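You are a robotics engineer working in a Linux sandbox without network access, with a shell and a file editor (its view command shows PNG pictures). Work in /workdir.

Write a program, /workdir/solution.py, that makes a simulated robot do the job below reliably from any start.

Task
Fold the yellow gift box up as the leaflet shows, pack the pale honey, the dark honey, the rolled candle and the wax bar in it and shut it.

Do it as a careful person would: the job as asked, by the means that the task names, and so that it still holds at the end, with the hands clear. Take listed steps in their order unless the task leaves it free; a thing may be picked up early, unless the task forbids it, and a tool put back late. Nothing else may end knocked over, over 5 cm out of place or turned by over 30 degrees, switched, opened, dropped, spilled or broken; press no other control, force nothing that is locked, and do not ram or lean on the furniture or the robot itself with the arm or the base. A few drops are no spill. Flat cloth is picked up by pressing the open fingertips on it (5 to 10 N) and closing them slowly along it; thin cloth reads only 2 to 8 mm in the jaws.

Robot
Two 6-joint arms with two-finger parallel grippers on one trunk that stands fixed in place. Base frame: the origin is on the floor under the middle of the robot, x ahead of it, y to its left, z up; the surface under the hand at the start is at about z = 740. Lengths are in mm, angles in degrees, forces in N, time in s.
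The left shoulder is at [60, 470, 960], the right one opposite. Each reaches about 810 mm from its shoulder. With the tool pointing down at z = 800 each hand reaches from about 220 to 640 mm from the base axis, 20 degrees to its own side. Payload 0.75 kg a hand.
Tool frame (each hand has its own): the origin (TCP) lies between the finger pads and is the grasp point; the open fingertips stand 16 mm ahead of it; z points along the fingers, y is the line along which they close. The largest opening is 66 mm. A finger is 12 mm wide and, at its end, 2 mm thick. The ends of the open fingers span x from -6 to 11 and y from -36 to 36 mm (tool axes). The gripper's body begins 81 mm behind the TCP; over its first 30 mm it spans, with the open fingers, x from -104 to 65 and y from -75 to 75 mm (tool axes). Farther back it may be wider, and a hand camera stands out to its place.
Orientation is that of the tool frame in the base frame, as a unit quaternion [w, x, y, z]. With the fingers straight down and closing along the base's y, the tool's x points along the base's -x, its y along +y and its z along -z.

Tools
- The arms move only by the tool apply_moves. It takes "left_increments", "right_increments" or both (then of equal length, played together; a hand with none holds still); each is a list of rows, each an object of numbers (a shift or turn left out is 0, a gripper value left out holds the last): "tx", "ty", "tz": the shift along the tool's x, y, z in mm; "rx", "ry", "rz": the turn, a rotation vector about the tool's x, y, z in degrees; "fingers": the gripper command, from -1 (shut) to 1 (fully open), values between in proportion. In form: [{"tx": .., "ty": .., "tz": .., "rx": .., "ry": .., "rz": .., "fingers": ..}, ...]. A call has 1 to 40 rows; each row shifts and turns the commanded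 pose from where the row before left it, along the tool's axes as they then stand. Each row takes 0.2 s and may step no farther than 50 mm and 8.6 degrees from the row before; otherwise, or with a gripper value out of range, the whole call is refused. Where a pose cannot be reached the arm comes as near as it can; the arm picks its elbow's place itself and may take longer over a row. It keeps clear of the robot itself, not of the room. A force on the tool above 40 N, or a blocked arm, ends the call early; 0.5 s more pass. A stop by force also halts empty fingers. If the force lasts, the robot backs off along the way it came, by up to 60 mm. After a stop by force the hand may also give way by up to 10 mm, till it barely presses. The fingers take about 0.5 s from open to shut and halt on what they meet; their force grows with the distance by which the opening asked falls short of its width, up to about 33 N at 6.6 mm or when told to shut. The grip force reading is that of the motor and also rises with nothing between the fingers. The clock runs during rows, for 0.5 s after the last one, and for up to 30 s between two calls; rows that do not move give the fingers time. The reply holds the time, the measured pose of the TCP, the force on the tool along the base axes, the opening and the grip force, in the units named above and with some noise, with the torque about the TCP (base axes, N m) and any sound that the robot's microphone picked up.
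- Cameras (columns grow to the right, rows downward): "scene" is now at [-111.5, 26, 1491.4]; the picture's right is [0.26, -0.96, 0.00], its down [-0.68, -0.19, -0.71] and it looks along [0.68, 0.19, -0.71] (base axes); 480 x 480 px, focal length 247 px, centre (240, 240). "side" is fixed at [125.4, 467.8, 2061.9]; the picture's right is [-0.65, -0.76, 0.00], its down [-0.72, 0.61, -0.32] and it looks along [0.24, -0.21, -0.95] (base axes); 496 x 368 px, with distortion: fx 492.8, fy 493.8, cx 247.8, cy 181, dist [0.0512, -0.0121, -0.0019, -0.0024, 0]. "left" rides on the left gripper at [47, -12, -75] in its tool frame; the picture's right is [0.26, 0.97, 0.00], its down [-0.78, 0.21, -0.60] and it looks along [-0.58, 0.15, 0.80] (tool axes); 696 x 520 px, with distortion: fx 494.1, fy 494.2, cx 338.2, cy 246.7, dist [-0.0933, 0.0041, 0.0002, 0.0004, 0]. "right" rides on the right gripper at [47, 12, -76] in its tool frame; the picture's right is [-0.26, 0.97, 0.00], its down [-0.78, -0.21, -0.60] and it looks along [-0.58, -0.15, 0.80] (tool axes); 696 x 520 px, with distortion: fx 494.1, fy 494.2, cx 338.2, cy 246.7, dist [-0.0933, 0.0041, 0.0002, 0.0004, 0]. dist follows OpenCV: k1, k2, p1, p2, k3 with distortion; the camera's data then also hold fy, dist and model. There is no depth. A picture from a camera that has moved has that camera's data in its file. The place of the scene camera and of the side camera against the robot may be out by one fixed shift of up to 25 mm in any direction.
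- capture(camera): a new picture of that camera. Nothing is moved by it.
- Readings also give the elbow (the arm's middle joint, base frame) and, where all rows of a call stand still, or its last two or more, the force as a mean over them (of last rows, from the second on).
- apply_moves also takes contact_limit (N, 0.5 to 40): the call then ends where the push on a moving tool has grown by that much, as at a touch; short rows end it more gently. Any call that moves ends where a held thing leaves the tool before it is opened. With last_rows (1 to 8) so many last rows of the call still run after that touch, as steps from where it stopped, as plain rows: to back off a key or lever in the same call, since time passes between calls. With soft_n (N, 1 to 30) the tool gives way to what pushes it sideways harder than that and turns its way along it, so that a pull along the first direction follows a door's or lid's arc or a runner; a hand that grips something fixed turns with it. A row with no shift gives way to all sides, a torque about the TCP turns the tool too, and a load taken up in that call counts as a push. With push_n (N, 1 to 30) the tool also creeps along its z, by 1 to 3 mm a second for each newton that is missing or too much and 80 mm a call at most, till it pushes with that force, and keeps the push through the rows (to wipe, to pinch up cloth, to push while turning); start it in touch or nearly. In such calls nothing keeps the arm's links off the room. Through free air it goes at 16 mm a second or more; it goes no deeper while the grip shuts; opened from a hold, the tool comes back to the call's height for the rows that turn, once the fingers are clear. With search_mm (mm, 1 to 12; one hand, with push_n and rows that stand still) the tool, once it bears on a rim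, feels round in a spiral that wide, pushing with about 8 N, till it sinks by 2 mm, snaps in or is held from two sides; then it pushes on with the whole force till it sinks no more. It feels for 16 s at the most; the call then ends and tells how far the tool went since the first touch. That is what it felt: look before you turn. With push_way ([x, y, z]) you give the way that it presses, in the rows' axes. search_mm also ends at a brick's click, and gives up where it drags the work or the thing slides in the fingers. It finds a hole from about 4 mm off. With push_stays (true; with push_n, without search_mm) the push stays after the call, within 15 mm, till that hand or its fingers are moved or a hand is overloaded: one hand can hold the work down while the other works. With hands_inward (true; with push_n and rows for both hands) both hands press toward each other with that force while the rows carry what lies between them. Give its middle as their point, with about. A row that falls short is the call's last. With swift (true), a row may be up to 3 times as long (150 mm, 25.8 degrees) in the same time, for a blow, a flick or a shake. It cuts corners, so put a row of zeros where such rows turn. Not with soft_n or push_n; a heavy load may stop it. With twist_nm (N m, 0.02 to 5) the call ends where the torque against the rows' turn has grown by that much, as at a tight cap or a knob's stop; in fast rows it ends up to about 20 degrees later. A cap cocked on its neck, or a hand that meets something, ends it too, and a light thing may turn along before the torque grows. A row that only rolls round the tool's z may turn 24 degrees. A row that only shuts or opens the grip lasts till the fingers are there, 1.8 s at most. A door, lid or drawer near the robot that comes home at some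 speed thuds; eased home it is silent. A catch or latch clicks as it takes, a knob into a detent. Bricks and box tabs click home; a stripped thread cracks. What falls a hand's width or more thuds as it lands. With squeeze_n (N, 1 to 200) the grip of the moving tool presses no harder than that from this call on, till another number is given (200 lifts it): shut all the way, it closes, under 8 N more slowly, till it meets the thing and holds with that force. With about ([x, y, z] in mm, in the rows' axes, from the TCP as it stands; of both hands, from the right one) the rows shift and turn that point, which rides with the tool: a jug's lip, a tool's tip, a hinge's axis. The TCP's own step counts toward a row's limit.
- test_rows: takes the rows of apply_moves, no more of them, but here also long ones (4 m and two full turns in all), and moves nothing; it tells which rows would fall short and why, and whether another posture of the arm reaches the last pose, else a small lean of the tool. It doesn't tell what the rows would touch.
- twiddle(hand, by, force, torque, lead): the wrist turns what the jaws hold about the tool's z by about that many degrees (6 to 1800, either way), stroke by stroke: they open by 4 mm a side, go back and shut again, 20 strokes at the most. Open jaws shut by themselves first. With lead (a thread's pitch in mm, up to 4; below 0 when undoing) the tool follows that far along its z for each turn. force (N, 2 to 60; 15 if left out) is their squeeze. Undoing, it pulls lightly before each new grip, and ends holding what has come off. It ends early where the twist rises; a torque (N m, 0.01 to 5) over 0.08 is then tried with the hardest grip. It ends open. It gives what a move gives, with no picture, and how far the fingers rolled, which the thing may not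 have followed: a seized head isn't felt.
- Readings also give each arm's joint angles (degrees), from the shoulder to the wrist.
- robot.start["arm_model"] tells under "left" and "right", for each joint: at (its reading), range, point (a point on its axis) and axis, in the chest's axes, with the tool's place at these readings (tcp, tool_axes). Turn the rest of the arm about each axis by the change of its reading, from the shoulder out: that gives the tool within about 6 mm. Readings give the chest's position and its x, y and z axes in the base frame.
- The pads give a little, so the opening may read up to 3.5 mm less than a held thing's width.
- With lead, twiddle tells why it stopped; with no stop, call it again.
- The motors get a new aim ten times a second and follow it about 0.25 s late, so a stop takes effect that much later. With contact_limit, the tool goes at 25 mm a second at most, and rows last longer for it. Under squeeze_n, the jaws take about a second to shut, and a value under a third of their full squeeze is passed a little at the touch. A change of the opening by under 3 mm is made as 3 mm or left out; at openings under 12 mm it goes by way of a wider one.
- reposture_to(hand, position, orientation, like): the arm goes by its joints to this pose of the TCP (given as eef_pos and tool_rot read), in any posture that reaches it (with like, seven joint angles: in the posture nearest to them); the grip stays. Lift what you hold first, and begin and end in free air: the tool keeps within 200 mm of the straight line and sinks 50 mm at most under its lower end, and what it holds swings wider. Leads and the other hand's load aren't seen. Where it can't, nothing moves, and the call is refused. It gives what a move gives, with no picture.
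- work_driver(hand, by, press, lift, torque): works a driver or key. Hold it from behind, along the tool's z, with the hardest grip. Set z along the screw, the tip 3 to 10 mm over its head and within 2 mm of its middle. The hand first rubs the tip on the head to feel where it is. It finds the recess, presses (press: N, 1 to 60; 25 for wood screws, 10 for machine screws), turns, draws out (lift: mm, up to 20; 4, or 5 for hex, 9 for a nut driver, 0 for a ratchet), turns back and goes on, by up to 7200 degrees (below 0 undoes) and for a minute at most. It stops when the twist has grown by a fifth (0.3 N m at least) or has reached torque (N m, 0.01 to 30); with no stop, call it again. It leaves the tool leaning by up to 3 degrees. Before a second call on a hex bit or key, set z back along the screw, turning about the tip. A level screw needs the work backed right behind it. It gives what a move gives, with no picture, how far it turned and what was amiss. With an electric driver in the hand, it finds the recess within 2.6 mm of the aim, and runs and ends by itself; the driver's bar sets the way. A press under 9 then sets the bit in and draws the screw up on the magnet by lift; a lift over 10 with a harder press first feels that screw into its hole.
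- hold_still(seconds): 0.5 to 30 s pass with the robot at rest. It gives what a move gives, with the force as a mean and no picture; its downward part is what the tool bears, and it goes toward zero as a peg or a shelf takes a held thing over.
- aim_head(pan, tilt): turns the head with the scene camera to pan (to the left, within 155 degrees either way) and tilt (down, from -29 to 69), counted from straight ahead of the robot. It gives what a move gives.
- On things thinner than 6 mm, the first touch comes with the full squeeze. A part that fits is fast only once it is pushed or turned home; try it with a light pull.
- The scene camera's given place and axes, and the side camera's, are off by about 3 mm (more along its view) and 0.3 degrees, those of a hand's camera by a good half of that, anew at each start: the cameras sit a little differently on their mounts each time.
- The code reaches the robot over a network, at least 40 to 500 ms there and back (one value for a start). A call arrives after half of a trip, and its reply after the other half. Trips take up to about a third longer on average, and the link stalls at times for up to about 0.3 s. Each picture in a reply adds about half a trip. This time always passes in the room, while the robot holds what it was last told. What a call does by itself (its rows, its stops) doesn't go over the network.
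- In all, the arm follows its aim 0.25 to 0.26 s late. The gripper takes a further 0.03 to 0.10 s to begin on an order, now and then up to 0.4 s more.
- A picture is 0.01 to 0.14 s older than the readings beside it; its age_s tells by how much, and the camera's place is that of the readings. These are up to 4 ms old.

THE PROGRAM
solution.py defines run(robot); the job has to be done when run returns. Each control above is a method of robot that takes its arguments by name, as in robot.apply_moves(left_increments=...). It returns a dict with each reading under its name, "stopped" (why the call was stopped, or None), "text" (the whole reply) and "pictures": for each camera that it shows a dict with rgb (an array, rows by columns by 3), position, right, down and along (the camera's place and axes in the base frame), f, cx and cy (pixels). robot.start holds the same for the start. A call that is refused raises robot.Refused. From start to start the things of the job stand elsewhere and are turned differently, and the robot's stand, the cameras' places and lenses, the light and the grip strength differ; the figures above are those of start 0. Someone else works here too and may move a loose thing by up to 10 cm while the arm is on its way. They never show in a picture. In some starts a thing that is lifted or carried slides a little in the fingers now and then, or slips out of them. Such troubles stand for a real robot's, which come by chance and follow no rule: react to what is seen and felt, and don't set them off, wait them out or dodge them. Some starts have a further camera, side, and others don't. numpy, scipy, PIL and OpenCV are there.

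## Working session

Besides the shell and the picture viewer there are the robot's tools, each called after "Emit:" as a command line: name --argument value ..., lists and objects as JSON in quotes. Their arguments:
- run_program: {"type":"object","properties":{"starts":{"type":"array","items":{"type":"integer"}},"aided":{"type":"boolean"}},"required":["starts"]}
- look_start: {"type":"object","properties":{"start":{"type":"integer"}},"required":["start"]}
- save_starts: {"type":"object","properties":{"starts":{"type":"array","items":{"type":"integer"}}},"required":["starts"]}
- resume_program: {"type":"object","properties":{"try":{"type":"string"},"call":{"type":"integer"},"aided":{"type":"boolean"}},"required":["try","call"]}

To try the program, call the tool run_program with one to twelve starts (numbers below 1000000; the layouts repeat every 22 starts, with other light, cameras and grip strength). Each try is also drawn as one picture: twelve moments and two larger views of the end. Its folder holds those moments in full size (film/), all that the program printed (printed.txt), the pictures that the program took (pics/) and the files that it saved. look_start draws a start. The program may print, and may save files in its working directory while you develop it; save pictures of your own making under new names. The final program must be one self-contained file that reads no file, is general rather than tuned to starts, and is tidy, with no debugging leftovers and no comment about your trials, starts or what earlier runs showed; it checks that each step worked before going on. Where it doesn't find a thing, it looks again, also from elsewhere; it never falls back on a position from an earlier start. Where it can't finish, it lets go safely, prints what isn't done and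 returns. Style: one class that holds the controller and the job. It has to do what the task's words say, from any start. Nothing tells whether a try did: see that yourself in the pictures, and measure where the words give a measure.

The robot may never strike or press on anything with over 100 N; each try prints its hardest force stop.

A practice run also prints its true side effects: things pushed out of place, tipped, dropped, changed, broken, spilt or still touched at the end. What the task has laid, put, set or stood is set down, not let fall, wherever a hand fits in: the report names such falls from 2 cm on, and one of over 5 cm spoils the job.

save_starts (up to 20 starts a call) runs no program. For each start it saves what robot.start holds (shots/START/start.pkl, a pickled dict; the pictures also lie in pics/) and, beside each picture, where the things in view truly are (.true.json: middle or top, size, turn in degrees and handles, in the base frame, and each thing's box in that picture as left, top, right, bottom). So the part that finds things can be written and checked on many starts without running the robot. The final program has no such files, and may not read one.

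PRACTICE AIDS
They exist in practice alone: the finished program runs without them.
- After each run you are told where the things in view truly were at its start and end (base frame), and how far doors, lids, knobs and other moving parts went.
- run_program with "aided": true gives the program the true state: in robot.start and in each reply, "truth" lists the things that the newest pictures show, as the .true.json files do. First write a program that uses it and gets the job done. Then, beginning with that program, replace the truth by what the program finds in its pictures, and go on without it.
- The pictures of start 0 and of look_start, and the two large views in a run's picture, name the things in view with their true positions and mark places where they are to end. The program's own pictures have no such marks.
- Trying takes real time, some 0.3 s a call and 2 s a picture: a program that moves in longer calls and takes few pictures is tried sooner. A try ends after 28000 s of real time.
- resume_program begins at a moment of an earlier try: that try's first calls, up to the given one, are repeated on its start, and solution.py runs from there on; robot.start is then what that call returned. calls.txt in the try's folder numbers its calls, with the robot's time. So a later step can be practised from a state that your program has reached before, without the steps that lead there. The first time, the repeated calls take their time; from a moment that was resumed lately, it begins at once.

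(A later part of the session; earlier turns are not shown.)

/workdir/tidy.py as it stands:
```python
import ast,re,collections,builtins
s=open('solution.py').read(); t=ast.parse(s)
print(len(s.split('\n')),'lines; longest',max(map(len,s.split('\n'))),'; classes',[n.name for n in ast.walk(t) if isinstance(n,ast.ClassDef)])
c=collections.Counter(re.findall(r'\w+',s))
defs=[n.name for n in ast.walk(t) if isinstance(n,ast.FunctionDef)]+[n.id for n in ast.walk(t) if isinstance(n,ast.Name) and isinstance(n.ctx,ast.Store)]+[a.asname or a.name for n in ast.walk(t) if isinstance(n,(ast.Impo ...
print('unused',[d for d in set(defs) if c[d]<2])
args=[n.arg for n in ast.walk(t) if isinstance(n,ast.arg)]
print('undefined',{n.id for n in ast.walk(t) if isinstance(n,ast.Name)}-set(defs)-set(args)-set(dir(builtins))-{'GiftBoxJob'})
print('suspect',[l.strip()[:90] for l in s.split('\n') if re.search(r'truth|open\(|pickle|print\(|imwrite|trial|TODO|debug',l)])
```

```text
truly, at the start (base frame, mm): yellow gift box middle [350.0, 410.0, 741.0], turned -90.0 degrees; pale honey middle [466.0, -78.0, 767.0], turned 154.0 degrees; yellow gift box inside top [354.0, 410.0, 743.0], turned -90.0 degrees; dark honey middle [395.0, -43.0, 767.0], turned 154.0 degrees; rolled candle middle [511.0, 12.0, 765.0], turned 154.0 degrees; wax bar middle [439.0, 47.0, 758.0], turned -116.0 degrees; yellow gift box right outer wall middle [350.0, 285.0, 741.0], turned to -0.0 degrees (shut 90.0, open 0.0); yellow gift box front wall middle [262.0, 410.0, 741.0], turned to 0.0 degrees (shut 90.0, open 0.0); yellow gift box right front ear middle [263.0, 295.0, 741.0], turned to -0.0 degrees (shut 90.0, open 0.0); yellow gift box right wall top middle [350.0, 250.0, 741.0], turned to 0.0 degrees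 (shut 90.0, open 0.0); yellow gift box back wall middle [438.0, 410.0, 741.0], turned to -0.0 degrees (shut 90.0, open 0.0); yellow gift box right back ear middle [436.0, 295.0, 741.0], turned to 0.0 degrees (shut 90.0, open 0.0); yellow gift box right inner wall middle [350.0, 216.0, 741.0], turned to 0.0 degrees (shut 90.0, open 0.0); yellow gift box left front ear middle [264.0, 525.0, 741.0], turned to -0.0 degrees (shut 90.0, open 0.0); yellow gift box left outer wall middle [351.0, 535.0, 741.0], turned to -0.0 degrees (shut 90.0, open 0.0); yellow gift box left back ear middle [437.0, 525.0, 741.0], turned to 0.0 degrees (shut 90.0, open 0.0)
truly, at the end (base frame, mm): yellow gift box middle [453.0, 254.0, 741.0], turned -65.0 degrees; pale honey middle [493.0, 223.0, 762.0], turned -124.0 degrees; yellow gift box inside top [457.0, 255.0, 743.0], turned -65.0 degrees; dark honey middle [471.0, 273.0, 762.0], turned -152.0 degrees; rolled candle middle [451.0, 231.0, 760.0], turned -135.0 degrees; wax bar middle [434.0, 296.0, 753.0], turned 27.0 degrees; yellow gift box left wall top middle [415.0, 335.0, 805.0], turned to 87.7 degrees (shut 90.0, open 0.0); yellow gift box lid middle [453.0, 254.0, 803.0], turned to 90.7 degrees (shut 90.0, open 0.0); yellow gift box left front ear middle [386.0, 322.0, 772.0], turned to 89.5 degrees (shut 90.0, open 0.0); yellow gift box left lid wing middle [419.0, 328.0, 780.0], turned to 91.1 degrees (shut 90.0, open 0.0); yellow gift box left inner wall middle [417.0, 332.0, 774.0], turned to 91.6 degrees (shut 90.0, open 0.0); yellow gift box left outer wall middle [414.0, 339.0, 773.0], turned to 89.6 degrees (shut 90.0, open 0.0); yellow gift box front wall middle [402.0, 230.0, 773.0], turned to 89.2 degrees (shut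 90.0, open 0.0); yellow gift box tuck flap middle [404.0, 231.0, 773.0], turned to 88.9 degrees (shut 90.0, open 0.0); yellow gift box left back ear middle [443.0, 348.0, 771.0], turned to 89.5 degrees (shut 90.0, open 0.0); yellow gift box right wall top middle [491.0, 172.0, 805.0], turned to 89.6 degrees (shut 90.0, open 0.0)
truly, parts that move: yellow gift box right outer wall turns from 90 (shut) to 0 (open) degrees: -0 at the start, -0 to 90.4 on the way, 89.6 at the end; yellow gift box front wall turns from 90 (shut) to 0 (open) degrees: 0 at the start, -0.1 to 148.2 on the way, 89.2 at the end; yellow gift box right front ear turns from 90 (shut) to 0 (open) degrees: -0 at the start, -12.6 to 153.5 on the way, 89.5 at the end; yellow gift box right wall top turns from 90 (shut) to 0 (open) degrees: 0 at the start, 0 to 99.2 on the way, 89.6 at the end; yellow gift box back wall turns from 90 (shut) to 0 (open) degrees: -0 at the start, -0 to 148.2 on the way, 91.2 at the end; yellow gift box right back ear turns from 90 (shut) to 0 (open) degrees: 0 at the start, -12.7 to 169.6 on the way, 89.5 at the end; yellow gift box right inner wall turns from 90 (shut) to 0 (open) degrees: 0 at the start, 0 to 98.4 on the way, 89.8 at the end; yellow gift box left front ear turns from 90 (shut) to 0 (open) degrees: -0 at the start, -26.2 to 155 on the way, 89.5 at the end

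start 168: the program ran to its end; ended at 1162 s after 512 calls; force stops 0; side effects: none; picture: runs/131_start168/film.png
truly, at the start (base frame, mm): yellow gift box middle [303.0, 407.0, 741.0], turned -73.0 degrees; pale honey middle [386.0, -12.0, 767.0], turned 152.0 degrees; yellow gift box inside top [307.0, 408.0, 743.0], turned -73.0 degrees; dark honey middle [315.0, 25.0, 767.0], turned 152.0 degrees; rolled candle middle [433.0, 76.0, 765.0], turned 152.0 degrees; wax bar middle [362.0, 113.0, 758.0], turned -118.0 degrees; yellow gift box back wall middle [387.0, 433.0, 741.0], turned to -0.0 degrees (shut 90.0, open 0.0); yellow gift box right outer wall middle [340.0, 288.0, 741.0], turned to -0.0 degrees (shut 90.0, open 0.0); yellow gift box front wall middle [219.0, 382.0, 741.0], turned to 0.0 degrees (shut 90.0, open 0.0); yellow gift box right back ear middle [420.0, 323.0, 741.0], turned to 0.0 degrees (shut 90.0, open 0.0); yellow gift box right wall top middle [350.0, 254.0, 741.0], turned to 0.0 degrees (shut 90.0, open 0.0); yellow gift box right front ear middle [254.0, 272.0, 741.0], turned to -0.0 degrees (shut 90.0, open 0.0); yellow gift box right inner wall middle [360.0, 222.0, 741.0], turned to 0.0 degrees (shut 90.0, open 0.0); yellow gift box left outer wall middle [266.0, 527.0, 741.0], turned to -0.0 degrees (shut 90.0, open 0.0); yellow gift box lid middle [470.0, 459.0, 741.0], turned to -0.0 degrees (shut 90.0, open 0.0); yellow gift box left back ear middle [352.0, 543.0, 741.0], turned to 0.0 degrees (shut 90.0, open 0.0)
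truly, at the end (base frame, mm): yellow gift box middle [444.0, 299.0, 741.0], turned -59.0 degrees; pale honey middle [489.0, 273.0, 762.0], turned -164.0 degrees; yellow gift box inside top [448.0, 301.0, 743.0], turned -59.0 degrees; dark honey middle [460.0, 318.0, 762.0], turned -68.0 degrees; rolled candle middle [443.0, 276.0, 760.0], turned -164.0 degrees; wax bar middle [421.0, 341.0, 753.0], turned 32.0 degrees; yellow gift box left wall top middle [398.0, 377.0, 805.0], turned to 88.8 degrees (shut 90.0, open 0.0); yellow gift box lid middle [445.0, 299.0, 803.0], turned to 90.6 degrees (shut 90.0, open 0.0); yellow gift box left lid wing middle [403.0, 370.0, 780.0], turned to 91.0 degrees (shut 90.0, open 0.0); yellow gift box left front ear middle [371.0, 360.0, 772.0], turned to 89.5 degrees (shut 90.0, open 0.0); yellow gift box left inner wall middle [400.0, 373.0, 774.0], turned to 90.6 degrees (shut 90.0, open 0.0); yellow gift box left outer wall middle [396.0, 380.0, 773.0], turned to 89.6 degrees (shut 90.0, open 0.0); yellow gift box tuck flap middle [398.0, 272.0, 773.0], turned to 89.0 degrees (shut 90.0, open 0.0); yellow gift box front wall middle [396.0, 270.0, 773.0], turned to 89.3 degrees (shut 90.0, open 0.0); yellow gift box left back ear middle [425.0, 393.0, 771.0], turned to 89.5 degrees (shut 90.0, open 0.0); yellow gift box right wall top middle [491.0, 222.0, 805.0], turned to 89.4 degrees (shut 90.0, open 0.0)
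truly, parts that move: yellow gift box back wall turns from 90 (shut) to 0 (open) degrees: -0 at the start, -0.1 to 147 on the way, 91.1 at the end; yellow gift box right outer wall turns from 90 (shut) to 0 (open) degrees: -0 at the start, -0 to 90.4 on the way, 89.6 at the end; yellow gift box front wall turns from 90 (shut) to 0 (open) degrees: 0 at the start, -0.1 to 146.4 on the way, 89.3 at the end; yellow gift box right back ear turns from 90 (shut) to 0 (open) degrees: 0 at the start, -11.4 to 164.4 on the way, 89.5 at the end; yellow gift box right wall top turns from 90 (shut) to 0 (open) degrees: 0 at the start, 0 to 99.5 on the way, 89.4 at the end; yellow gift box right front ear turns from 90 (shut) to 0 (open) degrees: -0 at the start, -9.8 to 150.3 on the way, 89.5 at the end; yellow gift box right inner wall turns from 90 (shut) to 0 (open) degrees: 0 at the start, 0 to 109.5 on the way, 90 at the end; yellow gift box left outer wall turns from 90 (shut) to 0 (open) degrees: -0 at the start, -0 to 90.4 on the way, 89.6 at the end

start 174: the program ran to its end; ended at 1220 s after 567 calls; force stops 1, the hardest at 47 N; side effects: none; picture: runs/131_start174/film.png
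truly, at the start (base frame, mm): yellow gift box middle [405.0, 355.0, 741.0], turned -104.0 degrees; pale honey middle [451.0, -22.0, 767.0], turned 71.0 degrees; yellow gift box inside top [409.0, 354.0, 743.0], turned -104.0 degrees; dark honey middle [478.0, 53.0, 767.0], turned 71.0 degrees; rolled candle middle [546.0, -55.0, 765.0], turned 71.0 degrees; wax bar middle [572.0, 20.0, 758.0], turned 161.0 degrees; yellow gift box right outer wall middle [374.0, 234.0, 741.0], turned to -0.0 degrees (shut 90.0, open 0.0); yellow gift box right front ear middle [293.0, 265.0, 741.0], turned to -0.0 degrees (shut 90.0, open 0.0); yellow gift box right wall top middle [366.0, 200.0, 741.0], turned to 0.0 degrees (shut 90.0, open 0.0); honey gift fittings board middle [512.0, -1.0, 744.0], turned 71.0 degrees; yellow gift box right inner wall middle [357.0, 167.0, 741.0], turned to 0.0 degrees (shut 90.0, open 0.0); yellow gift box right back ear middle [461.0, 222.0, 741.0], turned to 0.0 degrees (shut 90.0, open 0.0); yellow gift box front wall middle [320.0, 377.0, 741.0], turned to 0.0 degrees (shut 90.0, open 0.0); yellow gift box back wall middle [490.0, 334.0, 741.0], turned to -0.0 degrees (shut 90.0, open 0.0); yellow gift box right lid wing middle [548.0, 210.0, 741.0], turned to 0.0 degrees (shut 90.0, open 0.0); yellow gift box left front ear middle [349.0, 488.0, 741.0], turned to -0.0 degrees (shut 90.0, open 0.0)
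truly, at the end (base frame, mm): yellow gift box middle [409.0, 279.0, 741.0], turned -45.0 degrees; pale honey middle [456.0, 265.0, 762.0], turned 152.0 degrees; yellow gift box inside top [412.0, 282.0, 743.0], turned -45.0 degrees; dark honey middle [418.0, 305.0, 762.0], turned -172.0 degrees; rolled candle middle [413.0, 262.0, 760.0], turned 139.0 degrees; wax bar middle [377.0, 312.0, 753.0], turned -133.0 degrees; yellow gift box left wall top middle [345.0, 343.0, 805.0], turned to 86.9 degrees (shut 90.0, open 0.0); yellow gift box left lid wing middle [351.0, 337.0, 780.0], turned to 91.0 degrees (shut 90.0, open 0.0); yellow gift box lid middle [409.0, 280.0, 803.0], turned to 90.6 degrees (shut 90.0, open 0.0); yellow gift box left front ear middle [322.0, 320.0, 772.0], turned to 89.5 degrees (shut 90.0, open 0.0); yellow gift box left outer wall middle [342.0, 345.0, 773.0], turned to 89.6 degrees (shut 90.0, open 0.0); yellow gift box left inner wall middle [347.0, 340.0, 774.0], turned to 92.4 degrees (shut 90.0, open 0.0); yellow gift box left back ear middle [366.0, 365.0, 771.0], turned to 89.5 degrees (shut 90.0, open 0.0); yellow gift box tuck flap middle [371.0, 241.0, 773.0], turned to 89.0 degrees (shut 90.0, open 0.0); yellow gift box front wall middle [369.0, 239.0, 773.0], turned to 89.2 degrees (shut 90.0, open 0.0); yellow gift box back wall middle [448.0, 319.0, 773.0], turned to 91.2 degrees (shut 90.0, open 0.0)
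truly, parts that move: yellow gift box right outer wall turns from 90 (shut) to 0 (open) degrees: -0 at the start, -0 to 90.4 on the way, 89.6 at the end; yellow gift box right front ear turns from 90 (shut) to 0 (open) degrees: -0 at the start, -9.1 to 151.9 on the way, 89.5 at the end; yellow gift box right wall top turns from 90 (shut) to 0 (open) degrees: 0 at the start, 0 to 99.7 on the way, 89.4 at the end; yellow gift box right inner wall turns from 90 (shut) to 0 (open) degrees: 0 at the start, 0 to 108.5 on the way, 90 at the end; yellow gift box right back ear turns from 90 (shut) to 0 (open) degrees: 0 at the start, -11 to 142.6 on the way, 89.5 at the end; yellow gift box front wall turns from 90 (shut) to 0 (open) degrees: 0 at the start, 0 to 146 on the way, 89.2 at the end; yellow gift box back wall turns from 90 (shut) to 0 (open) degrees: -0 at the start, -0 to 146.7 on the way, 91.2 at the end; yellow gift box right lid wing turns from 90 (shut) to 0 (open) degrees: 0 at the start, 0 to 157.5 on the way, 90.1 at the end
```

```bash
cd /workdir && cmp solution.py final_131.py && echo same && python3 -m py_compile solution.py && echo compiles && python3 tidy.py; ls -d runs/1[12][0-9]_* runs/13[0-9]_* | tr '\n' ' '; echo; for d in runs/131_*; do echo "$d: $(wc -c < $d/printed.txt) bytes printed"; done
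```

```text
same
compiles
1940 lines; longest 128 ; classes ['GiftBoxJob']
unused ['__init__']
undefined {'trouble', 'refusal'}
suspect ['print(f"Stopped, because {trouble}. Not done: {\', \'.join(part for part, _, _ in plan)}.")']
runs/110_start16 runs/111_start0 runs/111_start10 runs/111_start17 runs/111_start4 runs/112_start24 runs/112_start25 runs/112_start26 runs/112_start27 runs/112_start28 runs/112_start31 runs/112_start36 runs/112_start39 runs/112_start40 runs/112_start41 runs/113_start18 runs/113_start22 runs/113_start7 runs/114_start20 runs/114_start21 runs/114_start44 runs/114_start45 runs/114_start51 runs/114_start52 runs/114_start54 runs/114_start55 runs/114_start56 runs/114_start60 runs/115_start20 runs/115_start52 runs/115_start60 runs/115_start64 runs/115_start67 runs/115_start72 runs/115_start77 runs/115_start78 runs/115_start83 runs/115_start85 runs/116_start20 runs/117_start20 runs/117_start52 runs/117_start72 runs/118_start100 runs/118_start101 runs/118_start102 runs/118_start103 runs/118_start104 runs/118_start105 runs/118_start106 runs/118_start107 runs/118_start108 runs/118_start109 runs/119_start104 runs/119_start110 runs/119_start111 runs/119_start112 runs/119_start113 runs/119_start114 runs/119_start115 runs/119_start116 runs/120_start117 runs/120_start118 runs/120_start119 runs/120_start120 runs/120_start121 runs/120_start122 runs/120_start123 runs/120_start124 runs/120_start125 runs/120_start126 runs/122_start124 runs/123_start122 runs/124_start127 runs/124_start128 runs/124_start129 runs/124_start130 runs/124_start131 runs/124_start132 runs/124_start133 runs/124_start134 runs/124_start135 runs/124_start136 runs/125_start129 runs/126_start137 runs/126_start138 runs/126_start139 runs/126_start140 runs/126_start141 runs/126_start142 runs/126_start143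 runs/126_start144 runs/126_start145 runs/126_start146 runs/127_start128 runs/127_start133 runs/127_start140 runs/128_start119 runs/128_start128 runs/128_start131 runs/128_start133 runs/128_start140 runs/129_start147 runs/129_start148 runs/129_start149 runs/129_start150 runs/129_start151 runs/129_start152 runs/129_start153 runs/129_start154 runs/129_start155 runs/129_start156 runs/129_start157 runs/129_start158 runs/130_start150 runs/130_start152 runs/130_start153 runs/131_start159 runs/131_start160 runs/131_start161 runs/131_start162 runs/131_start163 runs/131_start164 runs/131_start165 runs/131_start166 runs/131_start167 runs/131_start168 runs/131_start174 
runs/131_start159: 0 bytes printed
runs/131_start160: 0 bytes printed
runs/131_start161: 0 bytes printed
runs/131_start162: 0 bytes printed
runs/131_start163: 0 bytes printed
runs/131_start164: 0 bytes printed
runs/131_start165: 0 bytes printed
runs/131_start166: 0 bytes printed
runs/131_start167: 0 bytes printed
runs/131_start168: 0 bytes printed
runs/131_start174: 0 bytes printed
```

View /workdir/runs/131_start174/film.png

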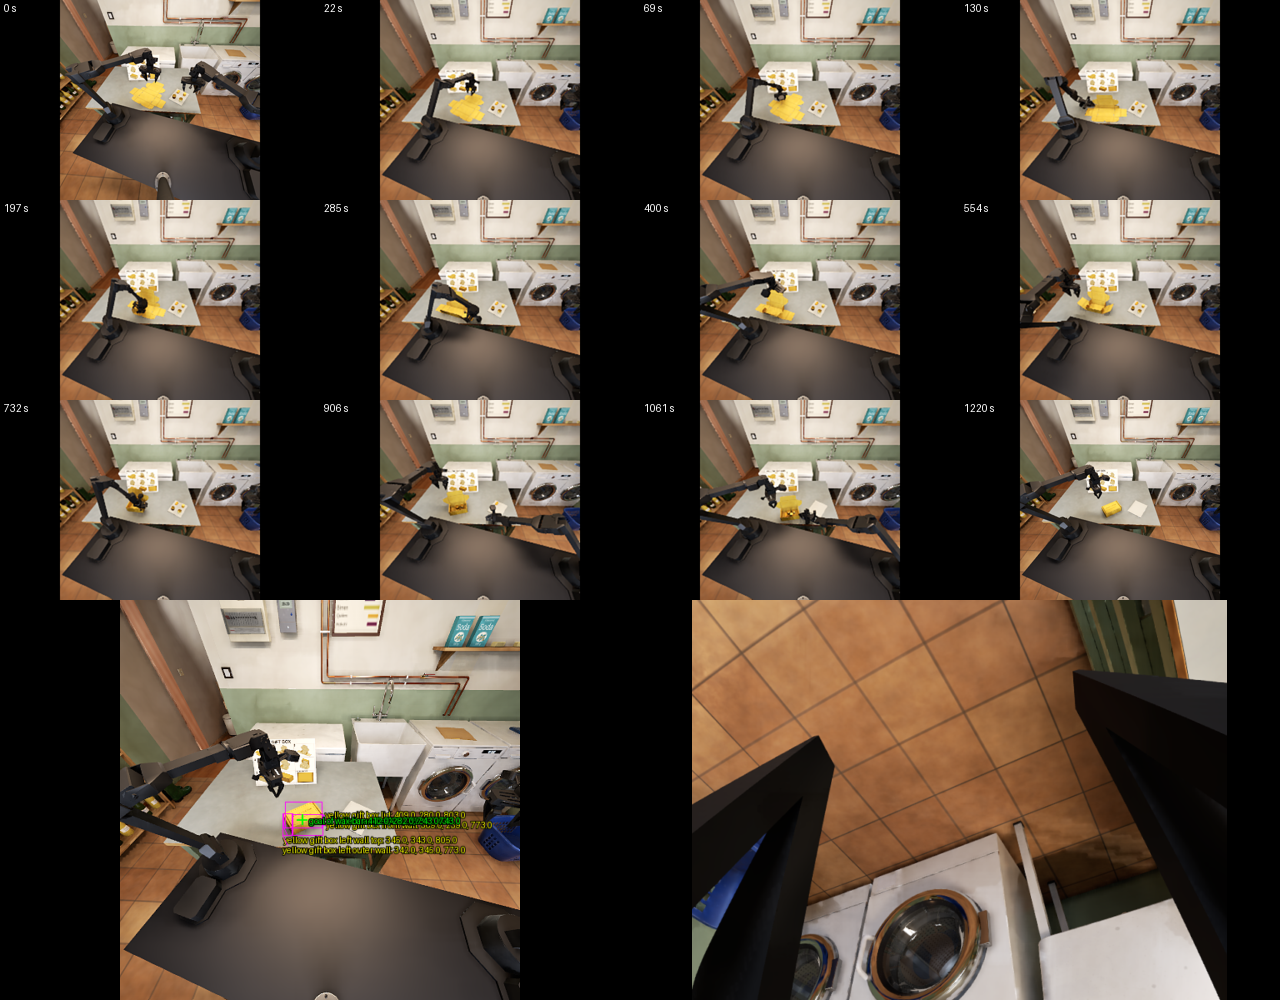

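```bash
cd /workdir && ls runs/131_start174 runs/124_start129 runs/120_start122 | head -60; for r in 118 119 120 122 123 124 125 126 127 128 129 130; do for d in runs/${r}_*; do echo "$d bytes=$(wc -c < $d/printed.txt 2>/dev/null) true=$(ls $d/pics 2>/dev/null | grep -c true) :: $(grep -i -E 'Stopped, because|Not done|Traceback' $d/printed.txt 2>/dev/null | tail -1 | cut -c1-170)"; done; done
```

```text
runs/120_start122:
calls.txt
film.png
out.txt
pic0008.pkl
pic0010.pkl
pic0012.pkl
pic0014.pkl
pic0016.pkl
pic0018.pkl
pic0020.pkl
pic0022.pkl
pic0024.pkl
pic0026.pkl
pic0029.pkl
pic0031.pkl
pic0033.pkl
pic0035.pkl
pic0037.pkl
pic0039.pkl
pic0041.pkl
pic0044.pkl
pic0053.pkl
pic0068.pkl
pic0082.pkl
pic0097.pkl
pic0111.pkl
pic0121.pkl
pic0140.pkl
pic0142.pkl
pic0161.pkl
pic0163.pkl
pic0192.pkl
pic0196.pkl
pic0224.pkl
pic0254.pkl
pic0265.pkl
pic0276.pkl
pic0287.pkl
pic0297.pkl
pic0325.pkl
pic0351.pkl
pic0370.pkl
pic0381.pkl
pic0383.pkl
pic0385.pkl
pic0387.pkl
pic0402.pkl
pic0406.pkl
pic0408.pkl
pic0410.pkl
pic0412.pkl
pic0427.pkl
pic0431.pkl
pic0442.pkl
pic0445.pkl
pic0447.pkl
pic0449.pkl
pic0463.pkl
pic0465.pkl
runs/118_start100 bytes=0 true=0 :: 
runs/118_start101 bytes=0 true=0 :: 
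runs/118_start102 bytes=0 true=0 :: 
runs/118_start103 bytes=0 true=0 :: 
runs/118_start104 bytes=114 true=0 :: Stopped, because the left hand can't get at the pale honey. Not done: packing, the lid's wings, shutting the lid.
runs/118_start105 bytes=0 true=0 :: 
runs/118_start106 bytes=0 true=0 :: 
runs/118_start107 bytes=0 true=0 :: 
runs/118_start108 bytes=0 true=0 :: 
runs/118_start109 bytes=0 true=0 :: 
runs/119_start104 bytes=0 true=0 :: 
runs/119_start110 bytes=0 true=0 :: 
runs/119_start111 bytes=0 true=0 :: 
runs/119_start112 bytes=0 true=0 :: 
runs/119_start113 bytes=0 true=0 :: 
runs/119_start114 bytes=0 true=0 :: 
runs/119_start115 bytes=0 true=0 :: 
runs/119_start116 bytes=0 true=0 :: 
runs/120_start117 bytes=0 true=0 :: 
runs/120_start118 bytes=0 true=0 :: 
runs/120_start119 bytes=0 true=0 :: 
runs/120_start120 bytes=0 true=0 :: 
runs/120_start121 bytes=0 true=0 :: 
runs/120_start122 bytes=0 true=0 :: 
runs/120_start123 bytes=0 true=0 :: 
runs/120_start124 bytes=0 true=0 :: 
runs/120_start125 bytes=0 true=0 :: 
runs/120_start126 bytes=0 true=0 :: 
runs/122_start124 bytes=0 true=0 :: 
runs/123_start122 bytes=0 true=0 :: 
runs/124_start127 bytes=0 true=0 :: 
runs/124_start128 bytes=0 true=0 :: 
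runs/124_start129 bytes=0 true=0 :: 
runs/124_start130 bytes=0 true=0 :: 
runs/124_start131 bytes=0 true=0 :: 
runs/124_start132 bytes=0 true=0 :: 
runs/124_start133 bytes=0 true=0 :: 
runs/124_start134 bytes=0 true=0 :: 
runs/124_start135 bytes=0 true=0 :: 
runs/124_start136 bytes=0 true=0 :: 
runs/125_start129 bytes=0 true=0 :: 
runs/126_start137 bytes=0 true=0 :: 
runs/126_start138 bytes=0 true=0 :: 
runs/126_start139 bytes=0 true=0 :: 
runs/126_start140 bytes=0 true=0 :: 
runs/126_start141 bytes=0 true=0 :: 
runs/126_start142 bytes=0 true=0 :: 
runs/126_start143 bytes=0 true=0 :: 
runs/126_start144 bytes=0 true=0 :: 
runs/126_start145 bytes=0 true=0 :: 
runs/126_start146 bytes=0 true=0 :: 
runs/127_start128 bytes=0 true=0 :: 
runs/127_start133 bytes=0 true=0 :: 
runs/127_start140 bytes=0 true=0 :: 
runs/128_start119 bytes=0 true=0 :: 
runs/128_start128 bytes=0 true=0 :: 
runs/128_start131 bytes=0 true=0 :: 
runs/128_start133 bytes=0 true=0 :: 
runs/128_start140 bytes=0 true=0 :: 
runs/129_start147 bytes=0 true=0 :: 
runs/129_start148 bytes=0 true=0 :: 
runs/129_start149 bytes=0 true=0 :: 
runs/129_start150 bytes=0 true=0 :: 
runs/129_start151 bytes=0 true=0 :: 
runs/129_start152 bytes=93 true=0 :: Stopped, because not seen: dark honey. Not done: packing, the lid's wings, shutting the lid.
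runs/129_start153 bytes=0 true=0 :: 
runs/129_start154 bytes=0 true=0 :: 
runs/129_start155 bytes=0 true=0 :: 
runs/129_start156 bytes=0 true=0 :: 
runs/129_start157 bytes=0 true=0 :: 
runs/129_start158 bytes=0 true=0 :: 
runs/130_start150 bytes=0 true=0 :: 
runs/130_start152 bytes=0 true=0 :: 
runs/130_start153 bytes=0 true=0 :: 
```

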